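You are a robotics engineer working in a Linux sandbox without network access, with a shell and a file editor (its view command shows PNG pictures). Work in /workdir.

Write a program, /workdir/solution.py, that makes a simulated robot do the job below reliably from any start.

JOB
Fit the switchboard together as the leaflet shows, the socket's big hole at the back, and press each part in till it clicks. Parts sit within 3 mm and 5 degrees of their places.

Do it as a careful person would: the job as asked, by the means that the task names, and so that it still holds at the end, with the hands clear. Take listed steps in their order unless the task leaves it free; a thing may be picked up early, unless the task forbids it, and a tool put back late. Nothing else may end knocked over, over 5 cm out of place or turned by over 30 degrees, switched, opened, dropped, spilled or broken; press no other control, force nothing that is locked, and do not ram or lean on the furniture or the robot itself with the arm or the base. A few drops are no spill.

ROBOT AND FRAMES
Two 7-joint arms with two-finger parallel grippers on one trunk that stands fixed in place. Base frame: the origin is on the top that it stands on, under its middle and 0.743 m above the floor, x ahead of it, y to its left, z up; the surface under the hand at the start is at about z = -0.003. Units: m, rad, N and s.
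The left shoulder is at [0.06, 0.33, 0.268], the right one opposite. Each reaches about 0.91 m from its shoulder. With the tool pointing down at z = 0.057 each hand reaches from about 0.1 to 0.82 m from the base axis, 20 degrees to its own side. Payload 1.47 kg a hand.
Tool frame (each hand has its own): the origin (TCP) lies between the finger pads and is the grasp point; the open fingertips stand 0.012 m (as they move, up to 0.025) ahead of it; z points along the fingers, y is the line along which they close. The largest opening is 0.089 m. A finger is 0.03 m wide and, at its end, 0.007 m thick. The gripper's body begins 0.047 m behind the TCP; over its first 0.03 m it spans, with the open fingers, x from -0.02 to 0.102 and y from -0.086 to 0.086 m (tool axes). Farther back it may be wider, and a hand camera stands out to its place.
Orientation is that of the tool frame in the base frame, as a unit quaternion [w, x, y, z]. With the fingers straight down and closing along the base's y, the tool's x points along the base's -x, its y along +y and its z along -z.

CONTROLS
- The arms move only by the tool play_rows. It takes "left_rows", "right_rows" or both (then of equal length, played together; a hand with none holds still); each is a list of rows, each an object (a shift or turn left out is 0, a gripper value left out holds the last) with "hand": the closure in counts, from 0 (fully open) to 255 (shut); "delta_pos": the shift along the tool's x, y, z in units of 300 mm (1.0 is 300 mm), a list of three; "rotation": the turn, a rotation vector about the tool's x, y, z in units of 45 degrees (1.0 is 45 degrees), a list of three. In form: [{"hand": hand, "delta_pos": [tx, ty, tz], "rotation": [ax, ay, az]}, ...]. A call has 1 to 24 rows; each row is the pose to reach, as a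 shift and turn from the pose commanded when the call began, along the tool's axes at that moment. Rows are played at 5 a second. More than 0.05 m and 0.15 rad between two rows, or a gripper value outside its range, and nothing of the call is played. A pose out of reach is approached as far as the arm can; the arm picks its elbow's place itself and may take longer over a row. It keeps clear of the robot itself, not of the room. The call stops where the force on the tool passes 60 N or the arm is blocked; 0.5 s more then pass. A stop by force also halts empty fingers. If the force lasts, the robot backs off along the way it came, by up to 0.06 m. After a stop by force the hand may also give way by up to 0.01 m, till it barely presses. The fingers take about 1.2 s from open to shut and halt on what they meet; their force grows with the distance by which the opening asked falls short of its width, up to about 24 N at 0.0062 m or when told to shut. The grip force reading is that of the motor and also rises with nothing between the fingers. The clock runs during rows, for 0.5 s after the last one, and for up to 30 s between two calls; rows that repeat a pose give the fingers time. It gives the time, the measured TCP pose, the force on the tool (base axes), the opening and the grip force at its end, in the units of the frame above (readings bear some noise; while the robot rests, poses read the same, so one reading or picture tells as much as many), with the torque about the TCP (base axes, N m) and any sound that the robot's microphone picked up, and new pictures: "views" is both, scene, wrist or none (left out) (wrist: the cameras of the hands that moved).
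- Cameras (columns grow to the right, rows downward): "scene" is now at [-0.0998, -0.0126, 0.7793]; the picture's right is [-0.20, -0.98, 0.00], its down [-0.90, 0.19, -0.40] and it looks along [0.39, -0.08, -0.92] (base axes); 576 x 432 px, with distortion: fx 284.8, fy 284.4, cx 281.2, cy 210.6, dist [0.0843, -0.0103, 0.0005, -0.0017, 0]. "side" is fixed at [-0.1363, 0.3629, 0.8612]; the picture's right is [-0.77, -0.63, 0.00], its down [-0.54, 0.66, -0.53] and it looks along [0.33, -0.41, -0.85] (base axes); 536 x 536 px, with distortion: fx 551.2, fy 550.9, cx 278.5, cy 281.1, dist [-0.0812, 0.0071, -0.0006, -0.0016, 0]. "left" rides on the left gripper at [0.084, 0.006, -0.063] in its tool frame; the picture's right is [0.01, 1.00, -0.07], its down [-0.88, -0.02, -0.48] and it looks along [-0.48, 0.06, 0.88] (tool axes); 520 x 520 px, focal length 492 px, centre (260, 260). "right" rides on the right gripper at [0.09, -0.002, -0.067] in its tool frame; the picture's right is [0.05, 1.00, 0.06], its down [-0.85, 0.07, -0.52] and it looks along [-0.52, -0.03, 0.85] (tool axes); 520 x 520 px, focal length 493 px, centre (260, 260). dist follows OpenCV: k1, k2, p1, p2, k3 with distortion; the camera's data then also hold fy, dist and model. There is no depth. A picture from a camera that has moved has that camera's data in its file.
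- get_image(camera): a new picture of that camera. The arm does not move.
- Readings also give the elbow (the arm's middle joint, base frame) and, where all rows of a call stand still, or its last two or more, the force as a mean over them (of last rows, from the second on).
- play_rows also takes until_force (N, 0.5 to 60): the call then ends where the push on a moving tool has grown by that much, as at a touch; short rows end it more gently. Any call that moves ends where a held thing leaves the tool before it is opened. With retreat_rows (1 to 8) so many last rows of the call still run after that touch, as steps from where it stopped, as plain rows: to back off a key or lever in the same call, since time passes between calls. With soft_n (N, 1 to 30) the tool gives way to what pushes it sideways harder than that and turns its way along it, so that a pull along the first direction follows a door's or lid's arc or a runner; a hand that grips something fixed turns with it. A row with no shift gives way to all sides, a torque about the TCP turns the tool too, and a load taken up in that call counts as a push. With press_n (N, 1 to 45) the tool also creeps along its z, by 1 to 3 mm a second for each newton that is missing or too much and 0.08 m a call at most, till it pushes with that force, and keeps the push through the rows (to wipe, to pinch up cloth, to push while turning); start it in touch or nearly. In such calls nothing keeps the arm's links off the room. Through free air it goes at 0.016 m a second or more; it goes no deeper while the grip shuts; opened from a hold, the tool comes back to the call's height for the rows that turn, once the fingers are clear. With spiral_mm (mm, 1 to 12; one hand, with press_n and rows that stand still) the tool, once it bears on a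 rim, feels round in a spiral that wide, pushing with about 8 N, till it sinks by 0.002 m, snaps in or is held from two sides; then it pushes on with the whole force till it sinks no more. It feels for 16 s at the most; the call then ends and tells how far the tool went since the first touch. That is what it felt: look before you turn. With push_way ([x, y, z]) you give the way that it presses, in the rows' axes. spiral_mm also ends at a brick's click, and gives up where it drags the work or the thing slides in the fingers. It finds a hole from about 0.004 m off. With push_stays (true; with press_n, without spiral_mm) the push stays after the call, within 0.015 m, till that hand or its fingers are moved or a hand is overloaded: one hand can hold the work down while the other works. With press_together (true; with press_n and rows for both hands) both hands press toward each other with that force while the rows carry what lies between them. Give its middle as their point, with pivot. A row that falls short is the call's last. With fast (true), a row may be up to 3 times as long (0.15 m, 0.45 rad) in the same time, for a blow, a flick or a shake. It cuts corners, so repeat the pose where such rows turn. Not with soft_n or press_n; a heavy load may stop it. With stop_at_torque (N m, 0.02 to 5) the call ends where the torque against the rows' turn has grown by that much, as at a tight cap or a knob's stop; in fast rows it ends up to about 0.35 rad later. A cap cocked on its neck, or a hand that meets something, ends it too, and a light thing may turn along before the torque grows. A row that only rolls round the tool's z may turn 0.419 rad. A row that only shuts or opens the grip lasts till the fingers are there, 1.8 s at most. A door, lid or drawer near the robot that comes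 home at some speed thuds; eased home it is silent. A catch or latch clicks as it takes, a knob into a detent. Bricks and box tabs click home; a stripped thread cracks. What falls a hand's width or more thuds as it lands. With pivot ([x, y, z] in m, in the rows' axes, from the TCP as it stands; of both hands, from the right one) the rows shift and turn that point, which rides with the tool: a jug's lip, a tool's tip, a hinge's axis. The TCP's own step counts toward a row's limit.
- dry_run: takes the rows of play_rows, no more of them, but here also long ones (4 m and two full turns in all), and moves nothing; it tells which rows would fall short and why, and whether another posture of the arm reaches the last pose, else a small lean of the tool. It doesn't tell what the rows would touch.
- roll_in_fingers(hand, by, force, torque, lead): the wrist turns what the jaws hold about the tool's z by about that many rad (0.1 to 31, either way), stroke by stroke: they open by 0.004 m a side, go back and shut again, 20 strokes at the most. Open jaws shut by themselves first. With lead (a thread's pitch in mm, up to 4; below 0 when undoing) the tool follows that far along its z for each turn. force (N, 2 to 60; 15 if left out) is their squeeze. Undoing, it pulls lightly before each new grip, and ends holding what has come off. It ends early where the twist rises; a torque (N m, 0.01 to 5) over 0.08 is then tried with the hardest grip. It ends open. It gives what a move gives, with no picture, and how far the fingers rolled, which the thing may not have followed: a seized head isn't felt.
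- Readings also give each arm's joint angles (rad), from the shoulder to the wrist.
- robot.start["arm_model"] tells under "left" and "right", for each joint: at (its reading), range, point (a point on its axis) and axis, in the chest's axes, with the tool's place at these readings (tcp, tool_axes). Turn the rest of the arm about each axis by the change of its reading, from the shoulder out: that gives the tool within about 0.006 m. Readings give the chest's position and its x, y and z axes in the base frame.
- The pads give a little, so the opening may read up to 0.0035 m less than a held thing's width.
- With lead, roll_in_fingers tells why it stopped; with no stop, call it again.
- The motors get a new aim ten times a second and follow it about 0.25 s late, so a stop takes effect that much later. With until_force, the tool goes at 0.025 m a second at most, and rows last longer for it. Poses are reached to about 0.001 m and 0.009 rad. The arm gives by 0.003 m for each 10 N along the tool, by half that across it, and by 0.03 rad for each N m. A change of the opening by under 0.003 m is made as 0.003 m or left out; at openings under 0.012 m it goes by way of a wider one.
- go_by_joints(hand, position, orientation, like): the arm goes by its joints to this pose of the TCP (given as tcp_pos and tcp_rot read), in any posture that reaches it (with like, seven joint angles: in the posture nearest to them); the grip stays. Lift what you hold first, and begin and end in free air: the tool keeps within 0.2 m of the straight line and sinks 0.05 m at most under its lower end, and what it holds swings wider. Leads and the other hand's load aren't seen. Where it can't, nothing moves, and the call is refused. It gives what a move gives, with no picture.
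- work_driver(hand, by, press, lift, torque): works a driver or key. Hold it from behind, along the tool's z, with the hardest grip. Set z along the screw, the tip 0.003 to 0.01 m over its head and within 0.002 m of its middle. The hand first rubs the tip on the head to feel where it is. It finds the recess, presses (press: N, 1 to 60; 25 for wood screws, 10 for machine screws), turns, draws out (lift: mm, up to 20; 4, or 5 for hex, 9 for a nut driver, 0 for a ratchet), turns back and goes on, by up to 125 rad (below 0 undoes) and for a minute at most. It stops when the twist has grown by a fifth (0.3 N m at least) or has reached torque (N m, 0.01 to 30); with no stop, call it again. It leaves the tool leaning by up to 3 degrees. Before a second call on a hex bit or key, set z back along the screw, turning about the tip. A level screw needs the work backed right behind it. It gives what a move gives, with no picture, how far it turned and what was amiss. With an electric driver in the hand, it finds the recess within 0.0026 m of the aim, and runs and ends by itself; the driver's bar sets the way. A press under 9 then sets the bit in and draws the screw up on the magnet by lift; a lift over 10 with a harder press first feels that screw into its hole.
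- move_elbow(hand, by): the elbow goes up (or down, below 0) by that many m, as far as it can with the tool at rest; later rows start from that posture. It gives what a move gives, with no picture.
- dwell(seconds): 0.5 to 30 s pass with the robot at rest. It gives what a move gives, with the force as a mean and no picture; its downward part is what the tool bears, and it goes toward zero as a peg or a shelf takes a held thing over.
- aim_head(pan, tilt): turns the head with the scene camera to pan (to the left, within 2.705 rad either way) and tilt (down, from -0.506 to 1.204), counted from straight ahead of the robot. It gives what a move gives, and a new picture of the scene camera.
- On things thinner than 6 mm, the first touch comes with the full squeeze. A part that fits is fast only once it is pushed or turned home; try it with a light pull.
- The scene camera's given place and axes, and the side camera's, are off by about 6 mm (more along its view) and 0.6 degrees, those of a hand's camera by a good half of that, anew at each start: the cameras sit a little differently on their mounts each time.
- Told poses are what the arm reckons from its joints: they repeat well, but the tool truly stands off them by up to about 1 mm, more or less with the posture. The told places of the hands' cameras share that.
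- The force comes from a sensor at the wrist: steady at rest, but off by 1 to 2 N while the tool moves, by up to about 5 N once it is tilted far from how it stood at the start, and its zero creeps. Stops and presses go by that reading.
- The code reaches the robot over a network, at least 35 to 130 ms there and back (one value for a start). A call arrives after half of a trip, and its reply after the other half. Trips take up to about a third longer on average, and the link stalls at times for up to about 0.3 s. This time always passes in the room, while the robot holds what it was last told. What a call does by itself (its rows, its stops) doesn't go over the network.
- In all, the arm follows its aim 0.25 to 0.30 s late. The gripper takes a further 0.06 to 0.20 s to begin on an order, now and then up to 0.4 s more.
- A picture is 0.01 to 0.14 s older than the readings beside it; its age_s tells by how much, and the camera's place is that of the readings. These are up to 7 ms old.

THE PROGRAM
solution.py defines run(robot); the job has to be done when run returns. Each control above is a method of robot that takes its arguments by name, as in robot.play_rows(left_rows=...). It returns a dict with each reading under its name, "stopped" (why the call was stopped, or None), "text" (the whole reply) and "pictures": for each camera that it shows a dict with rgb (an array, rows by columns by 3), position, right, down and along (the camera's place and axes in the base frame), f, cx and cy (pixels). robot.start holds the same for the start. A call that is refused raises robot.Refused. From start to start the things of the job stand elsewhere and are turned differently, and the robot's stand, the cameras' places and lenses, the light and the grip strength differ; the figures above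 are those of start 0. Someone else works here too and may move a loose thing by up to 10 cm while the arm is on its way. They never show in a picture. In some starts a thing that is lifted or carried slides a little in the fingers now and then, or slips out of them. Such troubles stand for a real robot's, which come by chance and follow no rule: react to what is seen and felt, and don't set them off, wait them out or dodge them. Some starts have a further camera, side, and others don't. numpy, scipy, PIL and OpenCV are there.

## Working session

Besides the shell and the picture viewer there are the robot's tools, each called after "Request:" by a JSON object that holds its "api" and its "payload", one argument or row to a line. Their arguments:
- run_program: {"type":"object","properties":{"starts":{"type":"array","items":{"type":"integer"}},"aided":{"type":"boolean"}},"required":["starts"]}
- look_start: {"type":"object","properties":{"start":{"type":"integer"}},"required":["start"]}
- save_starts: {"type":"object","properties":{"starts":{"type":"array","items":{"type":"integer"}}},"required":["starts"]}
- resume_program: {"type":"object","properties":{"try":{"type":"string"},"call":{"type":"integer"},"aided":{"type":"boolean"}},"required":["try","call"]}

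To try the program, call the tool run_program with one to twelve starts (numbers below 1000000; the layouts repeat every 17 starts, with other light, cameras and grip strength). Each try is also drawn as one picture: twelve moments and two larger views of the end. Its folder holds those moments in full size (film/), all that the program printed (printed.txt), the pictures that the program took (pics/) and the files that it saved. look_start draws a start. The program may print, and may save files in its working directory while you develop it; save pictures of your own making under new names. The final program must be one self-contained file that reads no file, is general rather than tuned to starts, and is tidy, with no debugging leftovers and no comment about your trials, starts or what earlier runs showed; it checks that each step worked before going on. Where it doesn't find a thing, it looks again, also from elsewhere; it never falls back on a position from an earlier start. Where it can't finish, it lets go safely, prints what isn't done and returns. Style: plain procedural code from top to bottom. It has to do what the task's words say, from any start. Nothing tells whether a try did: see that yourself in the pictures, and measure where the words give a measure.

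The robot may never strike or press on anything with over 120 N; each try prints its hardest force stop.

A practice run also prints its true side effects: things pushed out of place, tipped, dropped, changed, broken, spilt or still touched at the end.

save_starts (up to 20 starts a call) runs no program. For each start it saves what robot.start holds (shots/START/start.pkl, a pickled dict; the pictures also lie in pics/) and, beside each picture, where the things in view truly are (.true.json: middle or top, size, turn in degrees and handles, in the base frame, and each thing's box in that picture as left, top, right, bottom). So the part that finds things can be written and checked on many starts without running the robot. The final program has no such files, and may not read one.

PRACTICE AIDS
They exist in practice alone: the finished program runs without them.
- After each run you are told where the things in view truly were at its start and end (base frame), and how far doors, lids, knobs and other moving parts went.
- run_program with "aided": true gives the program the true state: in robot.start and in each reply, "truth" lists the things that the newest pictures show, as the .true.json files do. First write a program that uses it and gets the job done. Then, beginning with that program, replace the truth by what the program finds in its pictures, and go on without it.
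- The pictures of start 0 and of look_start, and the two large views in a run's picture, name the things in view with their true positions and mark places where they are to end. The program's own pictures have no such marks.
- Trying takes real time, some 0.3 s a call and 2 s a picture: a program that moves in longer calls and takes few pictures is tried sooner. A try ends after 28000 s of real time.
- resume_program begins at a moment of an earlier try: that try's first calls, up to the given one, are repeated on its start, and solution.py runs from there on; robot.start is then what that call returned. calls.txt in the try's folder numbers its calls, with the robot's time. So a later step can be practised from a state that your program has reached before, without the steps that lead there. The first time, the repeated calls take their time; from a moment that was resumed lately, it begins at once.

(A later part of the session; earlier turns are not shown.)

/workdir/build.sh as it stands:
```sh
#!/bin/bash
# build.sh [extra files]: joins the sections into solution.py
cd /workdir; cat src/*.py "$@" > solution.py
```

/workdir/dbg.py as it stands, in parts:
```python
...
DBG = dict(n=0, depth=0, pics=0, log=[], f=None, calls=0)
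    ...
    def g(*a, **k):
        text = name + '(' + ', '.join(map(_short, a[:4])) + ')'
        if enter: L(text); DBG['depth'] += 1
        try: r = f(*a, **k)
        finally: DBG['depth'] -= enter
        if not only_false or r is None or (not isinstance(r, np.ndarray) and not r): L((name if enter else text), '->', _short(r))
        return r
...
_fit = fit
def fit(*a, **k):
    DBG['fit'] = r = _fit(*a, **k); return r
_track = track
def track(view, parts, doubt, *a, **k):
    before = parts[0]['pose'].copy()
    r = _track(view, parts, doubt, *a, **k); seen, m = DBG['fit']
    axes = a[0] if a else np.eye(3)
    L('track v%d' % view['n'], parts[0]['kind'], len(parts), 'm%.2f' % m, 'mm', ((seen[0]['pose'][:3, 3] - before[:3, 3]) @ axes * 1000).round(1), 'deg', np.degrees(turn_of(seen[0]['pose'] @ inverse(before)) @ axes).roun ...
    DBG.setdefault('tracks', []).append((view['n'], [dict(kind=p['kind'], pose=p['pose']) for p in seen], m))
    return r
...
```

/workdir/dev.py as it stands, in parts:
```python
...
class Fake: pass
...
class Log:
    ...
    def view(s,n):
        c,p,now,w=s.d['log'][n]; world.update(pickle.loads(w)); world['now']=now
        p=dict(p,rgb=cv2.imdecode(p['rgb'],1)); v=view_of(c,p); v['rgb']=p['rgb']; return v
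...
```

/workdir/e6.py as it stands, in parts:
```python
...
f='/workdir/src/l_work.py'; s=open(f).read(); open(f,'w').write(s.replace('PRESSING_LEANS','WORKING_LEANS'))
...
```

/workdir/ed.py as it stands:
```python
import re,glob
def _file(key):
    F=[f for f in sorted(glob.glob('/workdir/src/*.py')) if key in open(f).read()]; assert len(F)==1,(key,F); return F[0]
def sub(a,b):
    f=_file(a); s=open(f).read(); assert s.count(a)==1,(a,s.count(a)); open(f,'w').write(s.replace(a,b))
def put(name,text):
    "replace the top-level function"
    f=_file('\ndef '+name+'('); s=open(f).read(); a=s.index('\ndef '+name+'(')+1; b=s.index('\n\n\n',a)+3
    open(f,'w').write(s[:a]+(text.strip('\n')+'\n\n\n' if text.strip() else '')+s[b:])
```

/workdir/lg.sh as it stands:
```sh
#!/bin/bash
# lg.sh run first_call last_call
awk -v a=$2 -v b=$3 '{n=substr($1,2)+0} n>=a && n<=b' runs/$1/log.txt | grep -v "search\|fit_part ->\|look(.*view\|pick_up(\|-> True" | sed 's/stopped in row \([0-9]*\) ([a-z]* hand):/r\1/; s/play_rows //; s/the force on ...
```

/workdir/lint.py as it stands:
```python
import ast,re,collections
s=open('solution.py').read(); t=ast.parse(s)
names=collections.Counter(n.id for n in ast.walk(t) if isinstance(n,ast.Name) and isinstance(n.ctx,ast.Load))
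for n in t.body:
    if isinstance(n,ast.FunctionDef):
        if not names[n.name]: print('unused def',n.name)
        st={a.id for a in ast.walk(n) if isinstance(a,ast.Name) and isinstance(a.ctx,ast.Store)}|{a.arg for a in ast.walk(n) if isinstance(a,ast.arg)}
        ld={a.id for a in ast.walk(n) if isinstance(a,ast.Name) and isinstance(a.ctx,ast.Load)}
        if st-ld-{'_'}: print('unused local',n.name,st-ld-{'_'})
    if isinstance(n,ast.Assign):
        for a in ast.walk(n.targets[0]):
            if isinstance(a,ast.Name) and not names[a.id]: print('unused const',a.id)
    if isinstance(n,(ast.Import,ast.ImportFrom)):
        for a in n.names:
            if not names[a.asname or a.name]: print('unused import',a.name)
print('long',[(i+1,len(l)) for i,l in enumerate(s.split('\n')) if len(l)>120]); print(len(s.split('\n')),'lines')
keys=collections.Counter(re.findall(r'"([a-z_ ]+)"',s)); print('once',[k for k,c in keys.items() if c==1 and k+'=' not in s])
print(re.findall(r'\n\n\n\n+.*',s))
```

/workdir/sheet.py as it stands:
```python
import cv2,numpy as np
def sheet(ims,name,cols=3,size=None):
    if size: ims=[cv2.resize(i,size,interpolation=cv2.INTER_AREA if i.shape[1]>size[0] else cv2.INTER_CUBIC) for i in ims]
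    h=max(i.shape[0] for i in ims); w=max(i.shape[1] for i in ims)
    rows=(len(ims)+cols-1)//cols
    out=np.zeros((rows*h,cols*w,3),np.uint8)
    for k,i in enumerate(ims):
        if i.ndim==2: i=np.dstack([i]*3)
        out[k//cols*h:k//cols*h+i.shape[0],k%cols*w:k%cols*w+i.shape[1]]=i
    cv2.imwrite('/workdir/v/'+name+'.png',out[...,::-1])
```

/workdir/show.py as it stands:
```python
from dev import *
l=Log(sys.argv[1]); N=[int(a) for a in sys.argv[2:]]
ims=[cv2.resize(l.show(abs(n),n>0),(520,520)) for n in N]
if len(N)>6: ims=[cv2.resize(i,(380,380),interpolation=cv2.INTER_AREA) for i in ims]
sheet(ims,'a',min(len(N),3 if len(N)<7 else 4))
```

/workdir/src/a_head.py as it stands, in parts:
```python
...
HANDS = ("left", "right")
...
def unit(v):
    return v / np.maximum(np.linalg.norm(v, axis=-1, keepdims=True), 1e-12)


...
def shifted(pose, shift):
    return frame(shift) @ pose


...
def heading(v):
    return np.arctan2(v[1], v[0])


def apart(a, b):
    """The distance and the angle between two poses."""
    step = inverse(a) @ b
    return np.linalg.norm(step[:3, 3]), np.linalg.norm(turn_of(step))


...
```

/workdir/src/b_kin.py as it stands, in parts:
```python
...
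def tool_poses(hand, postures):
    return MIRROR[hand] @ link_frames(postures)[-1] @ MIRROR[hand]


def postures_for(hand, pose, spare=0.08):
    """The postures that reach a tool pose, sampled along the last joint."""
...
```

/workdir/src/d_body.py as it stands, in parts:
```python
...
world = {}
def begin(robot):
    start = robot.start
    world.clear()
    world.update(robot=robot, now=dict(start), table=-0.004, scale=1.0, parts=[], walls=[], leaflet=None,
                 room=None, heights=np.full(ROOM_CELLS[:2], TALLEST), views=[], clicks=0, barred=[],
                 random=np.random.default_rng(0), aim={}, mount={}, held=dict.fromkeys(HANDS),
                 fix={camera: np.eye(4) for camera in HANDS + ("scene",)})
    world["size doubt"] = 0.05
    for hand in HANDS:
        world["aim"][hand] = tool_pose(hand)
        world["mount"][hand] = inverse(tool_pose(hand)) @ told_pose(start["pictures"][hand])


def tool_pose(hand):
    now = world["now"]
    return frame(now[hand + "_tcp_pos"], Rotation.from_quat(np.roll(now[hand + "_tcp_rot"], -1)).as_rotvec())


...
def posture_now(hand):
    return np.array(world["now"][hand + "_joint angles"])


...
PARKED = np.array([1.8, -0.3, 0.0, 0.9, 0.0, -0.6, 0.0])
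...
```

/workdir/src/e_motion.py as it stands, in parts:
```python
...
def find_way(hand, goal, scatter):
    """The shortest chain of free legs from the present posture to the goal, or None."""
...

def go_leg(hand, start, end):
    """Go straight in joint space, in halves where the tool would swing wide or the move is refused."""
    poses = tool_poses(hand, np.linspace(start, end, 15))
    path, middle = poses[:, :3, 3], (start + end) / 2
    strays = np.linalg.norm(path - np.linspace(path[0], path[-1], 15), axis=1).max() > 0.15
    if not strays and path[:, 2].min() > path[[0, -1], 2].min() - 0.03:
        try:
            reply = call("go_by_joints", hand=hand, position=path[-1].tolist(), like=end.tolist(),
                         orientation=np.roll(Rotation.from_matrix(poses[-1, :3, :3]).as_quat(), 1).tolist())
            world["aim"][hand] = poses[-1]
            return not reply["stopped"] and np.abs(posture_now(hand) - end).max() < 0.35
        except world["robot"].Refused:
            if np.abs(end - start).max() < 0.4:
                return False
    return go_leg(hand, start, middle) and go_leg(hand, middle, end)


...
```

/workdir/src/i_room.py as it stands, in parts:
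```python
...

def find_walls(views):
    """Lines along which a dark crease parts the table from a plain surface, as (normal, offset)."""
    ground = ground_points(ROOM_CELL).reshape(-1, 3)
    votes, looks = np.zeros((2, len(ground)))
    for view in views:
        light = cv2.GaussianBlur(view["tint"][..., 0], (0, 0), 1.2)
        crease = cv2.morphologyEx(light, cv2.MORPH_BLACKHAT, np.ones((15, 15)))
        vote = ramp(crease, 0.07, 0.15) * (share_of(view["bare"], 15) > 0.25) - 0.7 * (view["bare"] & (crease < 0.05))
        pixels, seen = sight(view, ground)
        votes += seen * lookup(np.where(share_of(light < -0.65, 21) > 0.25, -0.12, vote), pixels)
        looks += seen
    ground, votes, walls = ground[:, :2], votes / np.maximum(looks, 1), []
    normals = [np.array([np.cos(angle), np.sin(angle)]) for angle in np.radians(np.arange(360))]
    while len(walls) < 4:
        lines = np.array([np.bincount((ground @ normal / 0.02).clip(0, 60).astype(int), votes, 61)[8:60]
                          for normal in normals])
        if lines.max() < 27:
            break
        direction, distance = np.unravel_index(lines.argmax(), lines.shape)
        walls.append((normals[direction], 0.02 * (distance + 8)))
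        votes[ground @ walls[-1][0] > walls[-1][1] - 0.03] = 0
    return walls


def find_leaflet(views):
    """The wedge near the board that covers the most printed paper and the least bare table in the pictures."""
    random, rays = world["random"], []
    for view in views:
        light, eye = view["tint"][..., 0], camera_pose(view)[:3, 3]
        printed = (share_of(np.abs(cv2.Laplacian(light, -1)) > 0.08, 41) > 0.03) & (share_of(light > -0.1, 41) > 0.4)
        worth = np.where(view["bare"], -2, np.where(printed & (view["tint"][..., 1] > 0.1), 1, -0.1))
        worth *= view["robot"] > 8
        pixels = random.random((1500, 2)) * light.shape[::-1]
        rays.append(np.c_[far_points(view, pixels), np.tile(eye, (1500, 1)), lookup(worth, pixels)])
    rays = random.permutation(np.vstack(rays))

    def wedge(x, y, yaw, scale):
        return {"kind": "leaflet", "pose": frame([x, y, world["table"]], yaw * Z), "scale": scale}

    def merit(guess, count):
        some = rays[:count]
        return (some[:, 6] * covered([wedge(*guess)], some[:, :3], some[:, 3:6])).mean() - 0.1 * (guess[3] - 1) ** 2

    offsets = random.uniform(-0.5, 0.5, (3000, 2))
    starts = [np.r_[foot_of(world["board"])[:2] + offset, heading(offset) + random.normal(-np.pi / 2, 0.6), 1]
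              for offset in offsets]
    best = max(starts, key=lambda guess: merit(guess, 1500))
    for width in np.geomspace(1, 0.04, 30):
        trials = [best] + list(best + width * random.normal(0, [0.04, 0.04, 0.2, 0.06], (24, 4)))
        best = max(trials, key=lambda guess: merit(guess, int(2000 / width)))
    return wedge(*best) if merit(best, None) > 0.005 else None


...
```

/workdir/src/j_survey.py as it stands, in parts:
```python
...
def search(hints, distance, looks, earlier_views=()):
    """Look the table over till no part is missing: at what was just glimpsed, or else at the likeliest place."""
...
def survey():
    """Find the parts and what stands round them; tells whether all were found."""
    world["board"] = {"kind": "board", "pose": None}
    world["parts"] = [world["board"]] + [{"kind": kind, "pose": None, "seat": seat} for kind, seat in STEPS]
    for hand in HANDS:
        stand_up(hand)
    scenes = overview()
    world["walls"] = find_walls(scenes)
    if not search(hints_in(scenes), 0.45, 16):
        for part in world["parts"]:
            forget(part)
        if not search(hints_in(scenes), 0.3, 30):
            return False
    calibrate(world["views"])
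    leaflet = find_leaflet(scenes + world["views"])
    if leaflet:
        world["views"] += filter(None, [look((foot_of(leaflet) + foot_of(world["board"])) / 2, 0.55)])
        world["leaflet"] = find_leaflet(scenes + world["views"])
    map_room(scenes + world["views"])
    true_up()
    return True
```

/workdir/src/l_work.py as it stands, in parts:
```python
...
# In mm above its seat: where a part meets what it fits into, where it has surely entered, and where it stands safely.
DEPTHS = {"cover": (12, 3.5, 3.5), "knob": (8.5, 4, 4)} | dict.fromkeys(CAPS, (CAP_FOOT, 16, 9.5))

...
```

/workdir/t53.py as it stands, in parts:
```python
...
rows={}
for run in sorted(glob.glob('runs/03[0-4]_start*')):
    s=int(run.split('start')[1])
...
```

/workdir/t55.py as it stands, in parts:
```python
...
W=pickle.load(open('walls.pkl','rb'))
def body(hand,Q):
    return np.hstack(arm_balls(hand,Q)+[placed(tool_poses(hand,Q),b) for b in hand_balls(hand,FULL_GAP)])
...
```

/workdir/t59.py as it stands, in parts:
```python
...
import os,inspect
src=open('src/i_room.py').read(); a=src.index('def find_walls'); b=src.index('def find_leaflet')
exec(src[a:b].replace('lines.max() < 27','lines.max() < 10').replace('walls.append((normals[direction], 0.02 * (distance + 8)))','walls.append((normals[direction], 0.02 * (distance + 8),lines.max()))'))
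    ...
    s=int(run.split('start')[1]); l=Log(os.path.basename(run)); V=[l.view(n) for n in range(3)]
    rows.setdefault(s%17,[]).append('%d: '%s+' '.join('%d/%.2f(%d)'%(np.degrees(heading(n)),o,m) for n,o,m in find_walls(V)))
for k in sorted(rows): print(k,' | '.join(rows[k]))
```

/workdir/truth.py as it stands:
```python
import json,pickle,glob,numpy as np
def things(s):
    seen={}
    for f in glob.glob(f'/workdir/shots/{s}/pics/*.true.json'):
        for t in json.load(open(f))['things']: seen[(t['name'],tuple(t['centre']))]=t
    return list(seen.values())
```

View /workdir/v/a.png

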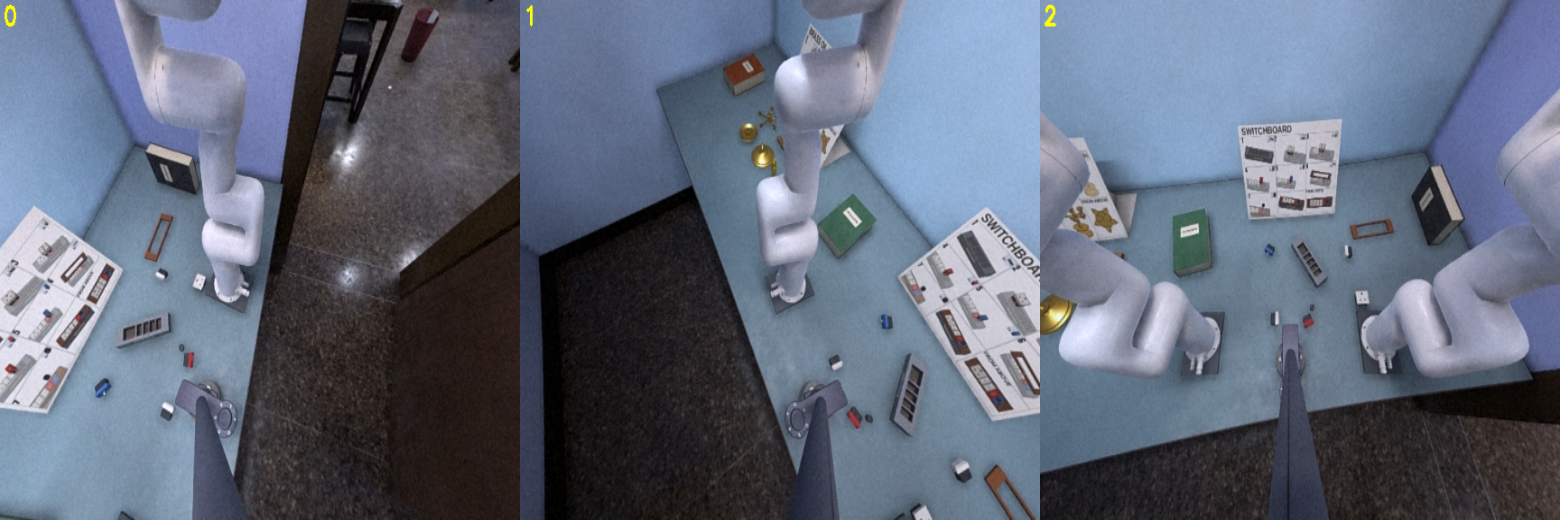

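```bash
cd /workdir && export OMP_NUM_THREADS=1 && cat > t60.py <<'E'
from dev import *
import os,inspect
src=open('src/i_room.py').read(); a=src.index('def find_walls'); b=src.index('def find_leaflet')
exec(src[a:b].replace('len(walls) < 4','len(walls) < 1').replace('return walls','return walls,ground,votes'))
rows={}
for run in sorted(glob.glob('runs/03[0-4]_start*')):
    s=int(run.split('start')[1]); l=Log(os.path.basename(run)); V=[l.view(n) for n in range(3)]
    walls,ground,votes=find_walls(V); h=heading(walls[0][0]); out=[]
    for q in (-90,90):
        lines=np.array([np.bincount((ground@[np.cos(a),np.sin(a)]/0.02).clip(0,60).astype(int),votes,61)[8:60] for a in h+np.radians(q+np.arange(-2,3))])
        d,k=np.unravel_index(lines.argmax(),lines.shape); out.append('%.2f(%d)'%(0.02*(k+8),lines.max()))
    rows.setdefault(s%17,[]).append(' '.join(out))
for k in sorted(rows): print(k,' | '.join(rows[k]))
E
python t60.py
```

```text
0 0.76(43) 1.16(0) | 0.74(33) 1.16(0) | 0.76(31) 1.16(0)
1 0.86(102) 1.18(0) | 0.86(101) 1.18(0) | 0.84(111) 1.18(0) | 0.84(62) 0.62(7) | 0.84(82) 1.18(0)
2 0.78(44) 1.16(0) | 0.78(42) 1.16(0) | 0.78(50) 1.16(0) | 0.76(37) 1.16(0) | 0.76(49) 1.16(0)
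3 0.72(55) 1.16(0) | 0.74(78) 1.16(0) | 0.74(82) 1.16(0) | 0.76(82) 1.16(0)
4 0.88(59) 1.16(0) | 0.86(54) 1.18(0) | 0.88(71) 1.16(0) | 0.86(50) 1.16(0)
5 0.68(66) 1.16(0) | 0.66(81) 1.16(0) | 0.70(76) 1.16(0) | 0.70(69) 1.16(0)
6 0.80(46) 1.16(0) | 0.80(57) 1.16(0) | 0.78(56) 1.18(0) | 0.80(73) 1.16(0)
7 0.70(76) 1.16(0) | 0.68(80) 1.14(3) | 0.70(60) 1.16(0)
8 0.66(74) 1.16(0) | 0.64(80) 1.14(9) | 0.64(68) 1.16(0)
9 1.00(33) 1.16(0) | 1.00(35) 1.16(0) | 1.00(28) 1.16(0)
10 0.78(26) 1.18(0) | 0.80(34) 1.18(0) | 0.80(15) 1.18(0)
11 0.74(68) 1.18(0) | 0.74(68) 1.18(0) | 0.74(69) 1.18(0) | 0.74(80) 0.72(6)
12 0.66(49) 1.16(2) | 0.66(71) 1.16(1) | 0.68(77) 1.16(2)
13 0.54(-28) 1.04(25) | 0.54(-26) 1.04(-3) | 0.54(-31) 1.06(3)
14 0.64(55) 1.16(0) | 0.62(72) 1.16(0) | 0.64(78) 1.16(0)
15 0.76(27) 1.18(0) | 0.78(40) 1.16(0) | 0.76(31) 0.70(1)
16 0.58(76) 1.16(0) | 0.58(95) 1.16(0) | 0.56(88) 1.16(0)
```

```bash
cd /workdir && export OMP_NUM_THREADS=1 && cat > e3.py <<'E'
from ed import *
sub('''        if lines.max() < 27:''','''        if len(walls) == 1:  # Less will do for a wall that stands square to the first.
            lines[np.abs(normals @ walls[0][0]) < 0.04] *= 2.7
        if lines.max() < 27:''')
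E
python e3.py; cat > t61.py <<'E'
from dev import *
import os
rows={}
for run in sorted(glob.glob('runs/02[4-9]_start*')+glob.glob('runs/03[0-4]_start*')):
    s=int(run.split('start')[1])
    try: l=Log(os.path.basename(run)); V=[l.view(n) for n in range(3)]
    except Exception: continue
    if any(v['camera']!='scene' for v in V): continue
    rows.setdefault(s%17,[]).append(' '.join('%d/%.2f'%(np.degrees(heading(n)),o) for n,o in find_walls(V)[1:]))
for k in sorted(rows): print(k,' | '.join(rows[k]))
E
python t61.py
```

```text
0 -91/0.74 | -91/0.76 | -91/0.74 | -91/0.76
1 -96/0.86 | -96/0.86 | -96/0.84 | -96/0.84 | -96/0.84
2 -87/0.78 | -87/0.78 | -86/0.78 | -87/0.76 | -87/0.76
3 -87/0.72 | -89/0.74 | -87/0.74 | -87/0.76
4 -91/0.88 | -94/0.86 | -91/0.88 | -91/0.86
5 -89/0.68 | -89/0.66 | -89/0.70 | -87/0.70
6 -85/0.78 | -85/0.78 | -86/0.80 | -86/0.80 | -86/0.78 | -86/0.80
7 -91/0.70 | -91/0.70 | -90/0.70 | -91/0.68 | -91/0.70
8 -91/0.66 | -91/0.66 | -90/0.64 | -91/0.64
9 -87/1.00 | -87/1.00 | -87/1.00 | -87/1.00 | -89/1.00 | -87/1.00
10 -82/0.80 | -82/0.78 | -82/0.78 | -84/0.78 | -85/0.80 | -82/0.80
11 -94/0.76 | -96/0.74 | -96/0.74 | -96/0.74 | -96/0.74
12 -96/0.66 | -96/0.66 | -95/0.66 | -95/0.68
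13  | -127/1.04 |  | 73/1.18
14 -91/0.64 | -91/0.64 | -93/0.64 | -90/0.64 | -91/0.62 | -91/0.64
15 -87/0.78 | -87/0.78 | -87/0.76 | -85/0.78 | -87/0.76
16 -87/0.58 | -87/0.58 | -87/0.58 | -89/0.56
```

```bash
cd /workdir && export OMP_NUM_THREADS=1 && cat > e4.py <<'E'
from ed import *
sub('''def go_leg(hand, start, end):''','''def note_bump(hand, path):
    """From now on, keep away from whatever has stopped the tool on this path."""
    place = tool_pose(hand)[:3, 3]
    onward = unit(np.gradient(path, axis=0))[np.linalg.norm(path - place, axis=1).argmin()]
    world["bumps"].append(place + 0.1 * onward)


def go_leg(hand, start, end):''')
sub('''            world["aim"][hand] = poses[-1]
''','''            world["aim"][hand] = poses[-1]
            if "passed its limit" in (reply["stopped"] or ""):
                note_bump(hand, path)
''')
sub('''clicks=0, barred=[],''','''clicks=0, barred=[], bumps=[],''')
sub('''    if leaflet:
        tent =''','''    for bump in world["bumps"]:
        gaps = np.minimum(gaps, np.linalg.norm(centres - bump, axis=2) - 0.12)
    if leaflet:
        tent =''')
E
python e4.py; grep -n "def unit" -A3 src/a_head.py; cat > t62.py <<'E'
from t55 import *
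r=Fake(); r.start=pickle.load(open('shots/105/start.pkl','rb')); begin(r)
for h in HANDS:
    P=shifted(tool_pose(h),max(0.38-tool_pose(h)[2,3],0)*Z); O=postures_for(h,P); world['now'][h+'_joint angles']=O[np.abs(O-posture_now(h)).sum(1).argmin()]
h='left'
for sc in (0,25,60,0,25,60):
    way=find_way(h,PARKED,sc)
    if way is None: print('none'); continue
    hit=False
    for a,b in zip(way,way[1:]):
        Q=np.linspace(a,b,100); B=body(h,Q); g=np.min([(o-B[...,:2]@n-B[...,3]).min(1) for n,o in W[3]],axis=0)
        if g.min()<0:
            k=max((g<0).argmax()-1,0); world['now'][h+'_joint angles']=Q[k]; world['now'][h+'_tcp_pos']=tool_poses(h,Q[k])[0,:3,3]
            note_bump(h,tool_poses(h,np.linspace(a,b,15))[:,:3,3]); print('hit',world['now'][h+'_tcp_pos'],world['bumps'][-1]); hit=True; break
    if not hit: print('ok',len(way)); break
E
python t62.py; ./lg.sh 034_start98 296 400 130 | grep -v "find_board\|look_in_seat(\|:None\|track.*board"
```

```text
21:def unit(v):
22-    return v / np.maximum(np.linalg.norm(v, axis=-1, keepdims=True), 1e-12)
23-
24-
hit [0.6027 0.311  0.5464] [0.6592 0.2397 0.5878]
ok 3
[296 618] track v48 cover 1 m0.60 mm [16.5 -2.2 -0.1] deg [0. 0. 0.] 
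[298 623] lower(left, [0.2599 0.5737 0.0219]) -> -0.0000
[300 626] insert(left, [0.3399 0.5393 0.0281])
[304 632] track v49 cover 1 m0.71 mm [16.4 -0. 0.3] deg [0.3 0.1 0.1] 
[306 639] ! {'uf': 5} r12 F [0.3391, 0.5383, 0.0609] [0.3, 0.2, -0.1] 0.052 
[306 639] lower(left, [0.3391 0.5389 0.0521]) -> 0.0088
[307 656] ! {'press_n': 9, 'spiral_mm': 3} [0.3381, 0.5367, 0.0551] [-1.9, -0.7, 6.9] 0.052 
[307 656] feel_in(left, [0.3391 0.5389 0.0521], cover) -> 0.0030
[309 659] press_home(cover, 5)
[313 663] track v50 cover 1 m0.72 mm [-15.8 0.5 1. ] deg [0.9 0.6 0.3] 
[313 663] height_in_seat(view50, cover) -> None
[313 663] press_home -> False
[317 669] look_in_seat -> None
[317 669] press_home(cover, 5)
[321 678] track v52 cover 1 m0.57 mm [13.2 0.3 -0.1] deg [ 2.5 -0.7 -0.1] 
[321 678] height_in_seat(view52, cover) -> None
[321 678] press_home -> False
[331 690] track v55 knob 1 m0.96 mm [ 0.1 0.1 -0. ] deg [0. 0. 0.1] 
[334 694] look([ 0.26 0.77 -0.002], 0.3000, [4]) -> None
[334 694] find_askew(cover)
[349 715] stray_cloud 5 0.88 [0.339 0.537 0.041] tilt 176
[349 715] next_move(cover, [0.342 0.5425 0.0284]) -> move(left n1 w52 lean -4/0 to [0.342 0.543])
[353 732] track v62 cover 1 m0.67 mm [-16.1 0.5 -0.9] deg [ 0.3 -0. -0.1] 
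[355 738] lower(left, [0.3381 0.5365 0.0562]) -> -0.0002
[357 741] insert(left, [0.342 0.5425 0.0284])
[360 743] track v63 cover 1 m0.71 mm [15.7 -0.4 -0.2] deg [0.4 0.4 0. ] 
[362 749] ! {'uf': 5} r12 F [0.3429, 0.5425, 0.0606] [0.1, 0.3, 0.3] 0.052 
[362 749] lower(left, [0.3422 0.5424 0.0518]) -> 0.0088
[363 766] ! {'press_n': 9, 'spiral_mm': 3} [0.3413, 0.5379, 0.0545] [0.7, 0.7, 7.8] 0.052 
[363 766] feel_in(left, [0.3422 0.5424 0.0518], cover) -> 0.0027
[365 770] press_home(cover, 5)
[369 773] track v64 cover 1 m0.72 mm [-17.5 1.7 1. ] deg [1.3 0.7 0.3] 
[369 773] height_in_seat(view64, cover) -> None
[369 773] press_home -> False
[373 779] look_in_seat -> None
[373 779] press_home(cover, 5)
[377 787] track v66 cover 1 m0.61 mm [15.8 0.2 0.2] deg [ 1.7 0.7 -0.1] 
[377 787] height_in_seat(view66, cover) -> None
[377 787] press_home -> False
[387 801] track v69 knob 1 m0.94 mm [ 0. 0.2 -0. ] deg [0. 0. 0.1] 
[390 804] look([ 0.26 0.77 -0.002], 0.3000, [4]) -> None
[390 804] find_askew(cover)
```

```bash
cd /workdir && export OMP_NUM_THREADS=1 && grep "calibrate\|cov:\|track.*cover" runs/034_start98/log.txt | sed 's/  */ /g; s/adopt.*cov:/cov:/' | cut -c1-110; python show.py 034_start98 48 49 50 -48 -49 -50
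```

```text
[16 33] cov:[0.259 0.569]/0.92/0 kno:[0.216 0.277]/0.47/90
[19 48] cov:[0.259 0.569]/0.92/0 kno:None
[22 63] cov:[0.259 0.569]/0.92/0 kno:None
[25 74] cov:[0.259 0.569]/0.92/0 kno:None
[30 90] cov:[0.259 0.569]/0.92/0 kno:None
[35 103] cov:[0.259 0.569]/0.92/0 kno:None
[38 116] cov:[0.259 0.569]/0.92/0 kno:None
[41 128] cov:[0.259 0.569]/0.92/0 kno:None
[44 139] cov:[0.259 0.569]/0.92/0 kno:[0.504 0.775]/0.61/0
[44 139] calibrate 9 ++---++++ table -0.0041 scale 0.9217 [ 1.5 -2.1 -5.4] [0. 0. 0.]
[71 202] calibrate 16 ++++++++---+++++ table -0.0018 scale 0.9227 [ 2.4 -2.3 -7.9] [ 3.8 3.6 -1.1]
[292 612] cov:[0.26 0.574]/0.82/0
[296 618] track v48 cover 1 m0.60 mm [16.5 -2.2 -0.1] deg [0. 0. 0.] 
[304 632] track v49 cover 1 m0.71 mm [16.4 -0. 0.3] deg [0.3 0.1 0.1] 
[313 663] track v50 cover 1 m0.72 mm [-15.8 0.5 1. ] deg [0.9 0.6 0.3] 
[321 678] track v52 cover 1 m0.57 mm [13.2 0.3 -0.1] deg [ 2.5 -0.7 -0.1] 
[325 684] cov:None
[328 688] cov:None
[331 690] cov:None
[334 694] cov:None
[353 732] track v62 cover 1 m0.67 mm [-16.1 0.5 -0.9] deg [ 0.3 -0. -0.1] 
[360 743] track v63 cover 1 m0.71 mm [15.7 -0.4 -0.2] deg [0.4 0.4 0. ] 
[369 773] track v64 cover 1 m0.72 mm [-17.5 1.7 1. ] deg [1.3 0.7 0.3] 
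[377 787] track v66 cover 1 m0.61 mm [15.8 0.2 0.2] deg [ 1.7 0.7 -0.1] 
[381 794] cov:None
[384 797] cov:None
[387 801] cov:None
[390 804] cov:None
[409 841] track v76 cover 1 m0.69 mm [-16. 0.4 -0.9] deg [0.8 0.1 0. ] 
[416 851] track v77 cover 1 m0.72 mm [15.6 0.4 -0.2] deg [0.5 0.2 0.1] 
[424 864] track v78 cover 1 m0.71 mm [-16. -0.2 0.4] deg [-1.3 0.1 0. ] 
[432 877] track v79 cover 1 m0.64 mm [16.3 -0.1 -0.2] deg [ 0.2 0.2 -0. ] 
```

View /workdir/v/a.png

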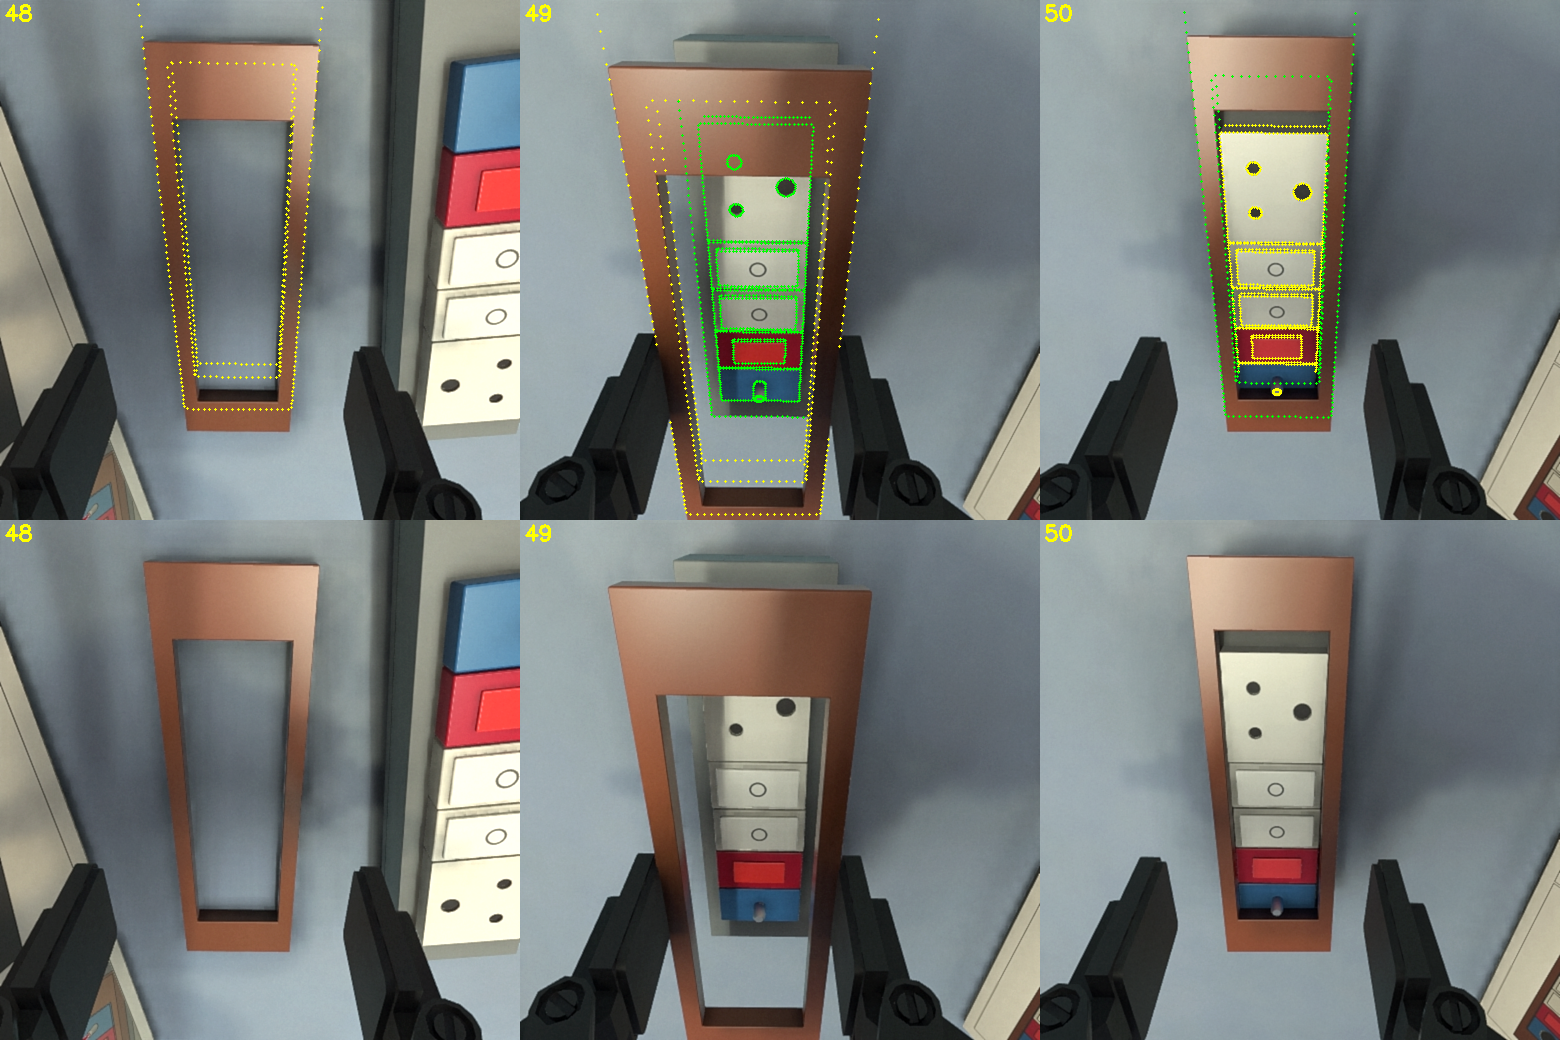

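```bash
cd /workdir && export OMP_NUM_THREADS=1 && python - <<'E'
s=open('dbg.py').read()
s=s.replace("    DBG['fit'] = r = _fit(*a, **k); return r","    r = _fit(*a, **k); DBG.setdefault('fits', []).append(r); del DBG['fits'][:-20]; return r")
s=s.replace("r = _track(view, parts, doubt, *a, **k); seen, m = DBG['fit']","r = _track(view, parts, doubt, *a, **k); seen, m = next((f for f in DBG['fits'] if f[0][0]['pose'] is parts[0]['pose']), DBG['fits'][-1])")
open('dbg.py','w').write(s)
E
sed -n '60,108p' src/c_shapes.py; cat > t63.py <<'E'
from dev import *
import os,re
num=lambda t:np.array([float(x) for x in re.findall(r'-?\d+\.?\d*',t)])
for run in sorted(glob.glob('runs/03[1-4]_start*')):
    L=open(run+'/log.txt').read().split('\n'); l=None
    for i,t in enumerate(L):
        if 'feel_in' in t and 'cover' in t:
            l=l or Log(os.path.basename(run))
            aim=num(re.search(r'\[([^\]]*)\], cover',t).group(1)); h=float(t.split()[-1]); sp='spiral' in L[i-1]
            vs=[int(re.search(r'track v(\d+)',x).group(1)) for x in ([x for x in L[:i] if 'track v' in x][-1],[x for x in L[i:] if 'track v' in x][0])]
            B=[[P[0]['pose'] for n,P,m in l.d['tracks'] if n==v and P[0]['kind']=='board'] for v in vs]
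            if not all(B): continue
            v=l.view(vs[0]); T=tool_pose(v['camera']); R=T[:3,:3]
            end=num(re.search(r'\} +[^\[]*\[([^\]]*)\]',L[i-1]).group(1)) if sp else aim
            v2=l.view(vs[1]); same=v2['camera']==v['camera'] and apart(T,tool_pose(v2['camera']))[1]<0.3
            t0=num(L[i-2].split(']')[0])[1] if sp else 0; t1=num(t.split(']')[0])[1]
            print(run[5:],v['camera'][0],'s%.2f'%world['scale'],'dir%+d'%round(R[:,0]@B[0][0][:3,0]),'SP%2d'%(t1-t0) if sp else '--  ','h%.1f'%(h*1000),'tool',((end-aim)@R*1000).round(1)[:2],'board',((B[1][0]-B[0][0])[:3,3]@R*1000).round(1)[:2],'rel',((end-aim-(B[1][0]-B[0][0])[:3,3])@R*1000).round(1)[:2],'' if same else 'other')
E
python t63.py
```

```text
    for solid in solids:
        enter, leave = passage(solid, points, eye)
        share += (leave - enter).clip(0, None) * (-1 if solid["stuff"] == "hole" else 1)
    return share * np.linalg.norm(eye - points, axis=1) > 0.2 * MM


# The parts in mm at their nominal size, each standing on its origin. The board's x runs from the
# wide bay to the dimmer's, so its y points away from the label FRONT, to where the big hole belongs.

PITCH, BOARD_TOP, BAY_FLOOR, CAP_FOOT, CAP_TOP = 23.5, 32.0, 9.7, 20.0, 30.0
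BAYS = PITCH * np.array([-2, -0.5, 0.5, 1.5, 2.5])
BAY_BY_BAY = [frame(k * PITCH * MM * X) for k in range(-2, 3)]
SOCKET_HOLES = [(3.6, 0.0, 11.0), (2.6, -9.5, -8.0), (2.6, 9.5, -8.0)]


def module(width, stuff, fittings):
    body = width - 4.3
    rings = [oblong(body - 3, 31.1, 0), oblong(body, 34.1, 3.1), oblong(body, 34.1, CAP_FOOT)]
    return shape_of([block(width, 40, CAP_FOOT, CAP_TOP, stuff), loft(rings, "dark")] + fittings)


SHAPES = {
    "board": shape_of([block(190, 56, 0, BOARD_TOP, "grey")]
                      + [block(width, 35.1, BAY_FLOOR, BOARD_TOP, "hole", x)
                         for x, width in zip(BAYS, [43.2] + [19.7] * 4)]
                      + [block(140, 4.2, BAY_FLOOR - 1, BAY_FLOOR + 0.05, "copper", y=y) for y in (-9, 9)], 3 * MM),
    "socket": module(46.4, "white", [drum([(r, CAP_TOP - 1), (r, CAP_TOP + 0.05)], "dark", x, y)
                                     for r, x, y in SOCKET_HOLES]),
    "switch": module(22.7, "white", [block(17.1, 33.4, CAP_TOP, 32, "white")]),
    "pilot light": module(22.7, "red", [block(13.9, 24.3, CAP_TOP, 31.5, "red")]),
    "dimmer": module(22.7, "blue", [drum([(3, CAP_TOP), (3, 37.3), (2, 38.5)], "steel")]),
    "cover": shape_of([block(190, 56, 0, 9, "brown"), block(142.6, 41.9, 0, 9, "hole")], 3 * MM),
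    "knob": shape_of([drum([(9, 0), (9, 15)], "dark")]),
    "leaflet": shape_of([loft([oblong(420, 192.6, 0), oblong(420, 1, 265.4, y=45)], "paper")], 8 * MM),
}

CAPS = {"socket": "white", "switch": "white", "pilot light": "red", "dimmer": "blue"}

# The tilts at which each part can rest on the table: upright, on its side, on its end, upside down.
MODULE_RESTS = [0 * Z, -1.444 * Y, 1.398 * X, np.pi * X]
RESTS = {"board": [0 * Z], "cover": [0 * Z], "knob": [0 * Z, -np.pi / 2 * Y],
         "socket": MODULE_RESTS, "switch": MODULE_RESTS, "pilot light": MODULE_RESTS, "dimmer": MODULE_RESTS[:3]}

# The leaflet's steps: each part with its seat in the board's frame.
STEPS = [(kind, np.array([x, 0, BOARD_TOP - CAP_FOOT]))
         for kind, x in zip(("socket", "switch", "switch", "pilot light", "dimmer"), BAYS)]
STEPS += [("cover", BOARD_TOP * Z), ("knob", np.array([BAYS[-1], 0, BOARD_TOP + CAP_TOP - CAP_FOOT]))]


031_start52 r s1.01 dir-1 --   h0.8 tool [0. 0.] board [-0.4 -0.1] rel [0.4 0.1] 
031_start53 l s0.99 dir-1 SP 5 h0.8 tool [-3.5  0.3] board [-3.   0.1] rel [-0.5  0.2] 
031_start62 r s1.03 dir+1 SP17 h1.1 tool [1.1 0.6] board [1.  0.1] rel [0.1 0.5] 
031_start64 l s0.92 dir-1 --   h0.9 tool [0. 0.] board [-0.1  0.1] rel [ 0.1 -0.1] 
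031_start65 r s0.92 dir+1 SP 5 h-0.1 tool [-0.5  2.4] board [-0.6  2.1] rel [0.1 0.3] 
031_start66 r s0.96 dir-1 SP 2 h-0.7 tool [-0.5  0.9] board [0.1 0.5] rel [-0.6  0.4] 
031_start67 r s0.97 dir-1 SP 5 h-1.6 tool [ 0.2 -0.2] board [ 0.7 -0.5] rel [-0.5  0.3] 
031_start68 r s1.05 dir-1 --   h1.0 tool [0. 0.] board [-0.1  0.1] rel [ 0.1 -0.1] 
031_start69 r s1.01 dir-1 --   h1.3 tool [0. 0.] board [ 0.2 -0.2] rel [-0.2  0.2] 
031_start70 l s0.99 dir-1 --   h1.0 tool [0. 0.] board [0.3 0. ] rel [-0.3 -0. ] 
031_start71 r s1.00 dir-1 --   h0.8 tool [0. 0.] board [ 1.1 -0. ] rel [-1.1  0. ] 
031_start72 r s1.04 dir-1 SP 4 h1.0 tool [ 0.3 -0.9] board [ 0.5 -1. ] rel [-0.1  0.1] 
032_start73 r s0.97 dir-1 --   h0.6 tool [0. 0.] board [ 0.8 -0.1] rel [-0.8  0.1] 
032_start74 r s1.02 dir-1 --   h0.7 tool [0. 0.] board [-0.1 -0. ] rel [0.1 0. ] 
032_start75 l s1.05 dir+1 SP 6 h1.1 tool [-2.2  2.1] board [-2.2  2.1] rel [0.  0.1] 
032_start76 r s1.03 dir-1 SP 4 h-0.2 tool [-2.2  0.2] board [-2.1 -0.6] rel [-0.1  0.8] other
032_start77 r s1.07 dir-1 SP 2 h-0.1 tool [ 0.3 -0.3] board [-0.6 -0. ] rel [ 1.  -0.2] 
032_start78 r s0.98 dir-1 --   h1.0 tool [0. 0.] board [0.2 0.1] rel [-0.2 -0.1] 
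032_start79 r s1.03 dir-1 SP 2 h-0.4 tool [-0.3  0.4] board [ 0.3 -0.2] rel [-0.6  0.6] 
032_start80 r s1.00 dir-1 --   h1.2 tool [0. 0.] board [ 0.2 -0.1] rel [-0.2  0.1] 
032_start81 l s0.92 dir-1 --   h0.6 tool [0. 0.] board [-0.1  0.1] rel [ 0.1 -0.1] 
032_start82 r s0.93 dir-1 SP 5 h0.8 tool [ 0.5 -1.5] board [ 0.3 -1.8] rel [0.2 0.3] 
032_start83 r s0.96 dir-1 SP18 h1.0 tool [ 0.6 -2.3] board [ 0.1 -1.8] rel [ 0.6 -0.4] 
032_start84 r s0.97 dir-1 --   h0.7 tool [0. 0.] board [ 0.1 -0.1] rel [-0.1  0.1] 
033_start85 r s1.05 dir-1 SP18 h4.8 tool [2.3 1.7] board [-7.8  1.5] rel [10.1  0.2] 
033_start85 r s1.05 dir-1 --   h0.8 tool [0. 0.] board [-0.2 -0.1] rel [0.2 0.1] 
033_start86 r s1.01 dir-1 SP17 h8.9 tool [0.2 0.9] board [ 0.3 -0.3] rel [-0.1  1.2] other
033_start87 l s0.99 dir-1 SP 6 h-1.3 tool [-0.3  0.2] board [ 0.1 -0.2] rel [-0.4  0.4] 
033_start88 r s1.01 dir-1 SP 6 h0.7 tool [-3.3 -3.2] board [-3.2 -3.3] rel [-0.1  0.1] 
033_start89 r s1.04 dir-1 SP 7 h-0.6 tool [-0.6  0.1] board [-0.1 -0.1] rel [-0.5  0.2] 
033_start90 r s0.97 dir-1 SP 2 h-0.4 tool [ 1.  -0.4] board [ 1.8 -0.8] rel [-0.8  0.4] 
033_start91 r s1.02 dir-1 --   h1.1 tool [0. 0.] board [ 0.2 -0.1] rel [-0.2  0.1] 
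033_start92 r s1.05 dir-1 --   h1.3 tool [0. 0.] board [0.1 0. ] rel [-0.1 -0. ] 
033_start93 r s1.03 dir-1 SP 4 h-0.4 tool [-2.9 -0.8] board [-3.5 -1.2] rel [0.6 0.4] other
033_start94 r s1.07 dir-1 --   h1.3 tool [0. 0.] board [0.  0.1] rel [-0.  -0.1] 
033_start95 r s0.97 dir-1 --   h0.8 tool [0. 0.] board [ 0.3 -0. ] rel [-0.3  0. ] 
033_start96 r s1.03 dir-1 SP 3 h0.6 tool [0.5 0. ] board [0.8 0.1] rel [-0.3 -0.1] 
034_start100 r s0.96 dir-1 --   h0.5 tool [0. 0.] board [-0.1  0.1] rel [ 0.1 -0.1] 
034_start101 r s0.97 dir-1 --   h1.1 tool [0. 0.] board [0.3 0. ] rel [-0.3 -0. ] 
034_start102 r s1.05 dir-1 SP 4 h0.9 tool [-0.6  0.1] board [0.3 0. ] rel [-0.9  0. ] 
034_start103 r s1.01 dir-1 --   h0.7 tool [0. 0.] board [-0.3 -0.1] rel [0.3 0.1] 
034_start104 l s0.99 dir-1 --   h1.0 tool [0. 0.] board [0.  0.2] rel [-0.  -0.2] 
034_start105 r s1.00 dir-1 --   h0.5 tool [0. 0.] board [ 0.  -0.1] rel [-0.   0.1] 
034_start106 r s1.04 dir-1 --   h0.9 tool [0. 0.] board [ 0.  -0.1] rel [-0.   0.1] 
034_start107 r s0.97 dir-1 --   h1.0 tool [0. 0.] board [ 0.2 -0. ] rel [-0.2  0. ] 
034_start108 r s1.02 dir-1 --   h1.2 tool [0. 0.] board [0.5 0. ] rel [-0.5 -0. ] 
034_start97 r s1.00 dir-1 SP 3 h1.0 tool [-0.3 -0.3] board [-0.2 -0. ] rel [-0.1 -0.3] 
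034_start98 l s0.92 dir-1 SP17 h3.0 tool [ 2.4 -0.3] board [-5.  -0.5] rel [7.4 0.2] 
034_start98 l s0.92 dir-1 SP17 h2.7 tool [ 4.3 -1.6] board [-3.9 -2.1] rel [8.2 0.5] 
034_start98 l s0.92 dir-1 --   h0.5 tool [0. 0.] board [0.2 0.1] rel [-0.2 -0.1] 
034_start99 r s0.92 dir-1 SP18 h0.7 tool [ 0.9 -2.6] board [ 0.7 -2.4] rel [ 0.2 -0.2] 
```

```bash
cd /workdir && python - <<'E'
from ed import *
sub('''"cover": (12, 3.5, 3.5)''','''"cover": (12, 2.5, 2.5)''')
E
./build.sh; python lint.py | head -3; ./build.sh dbg.py && python -c "import solution"
```

```text
unused def run
long []
2044 lines
```

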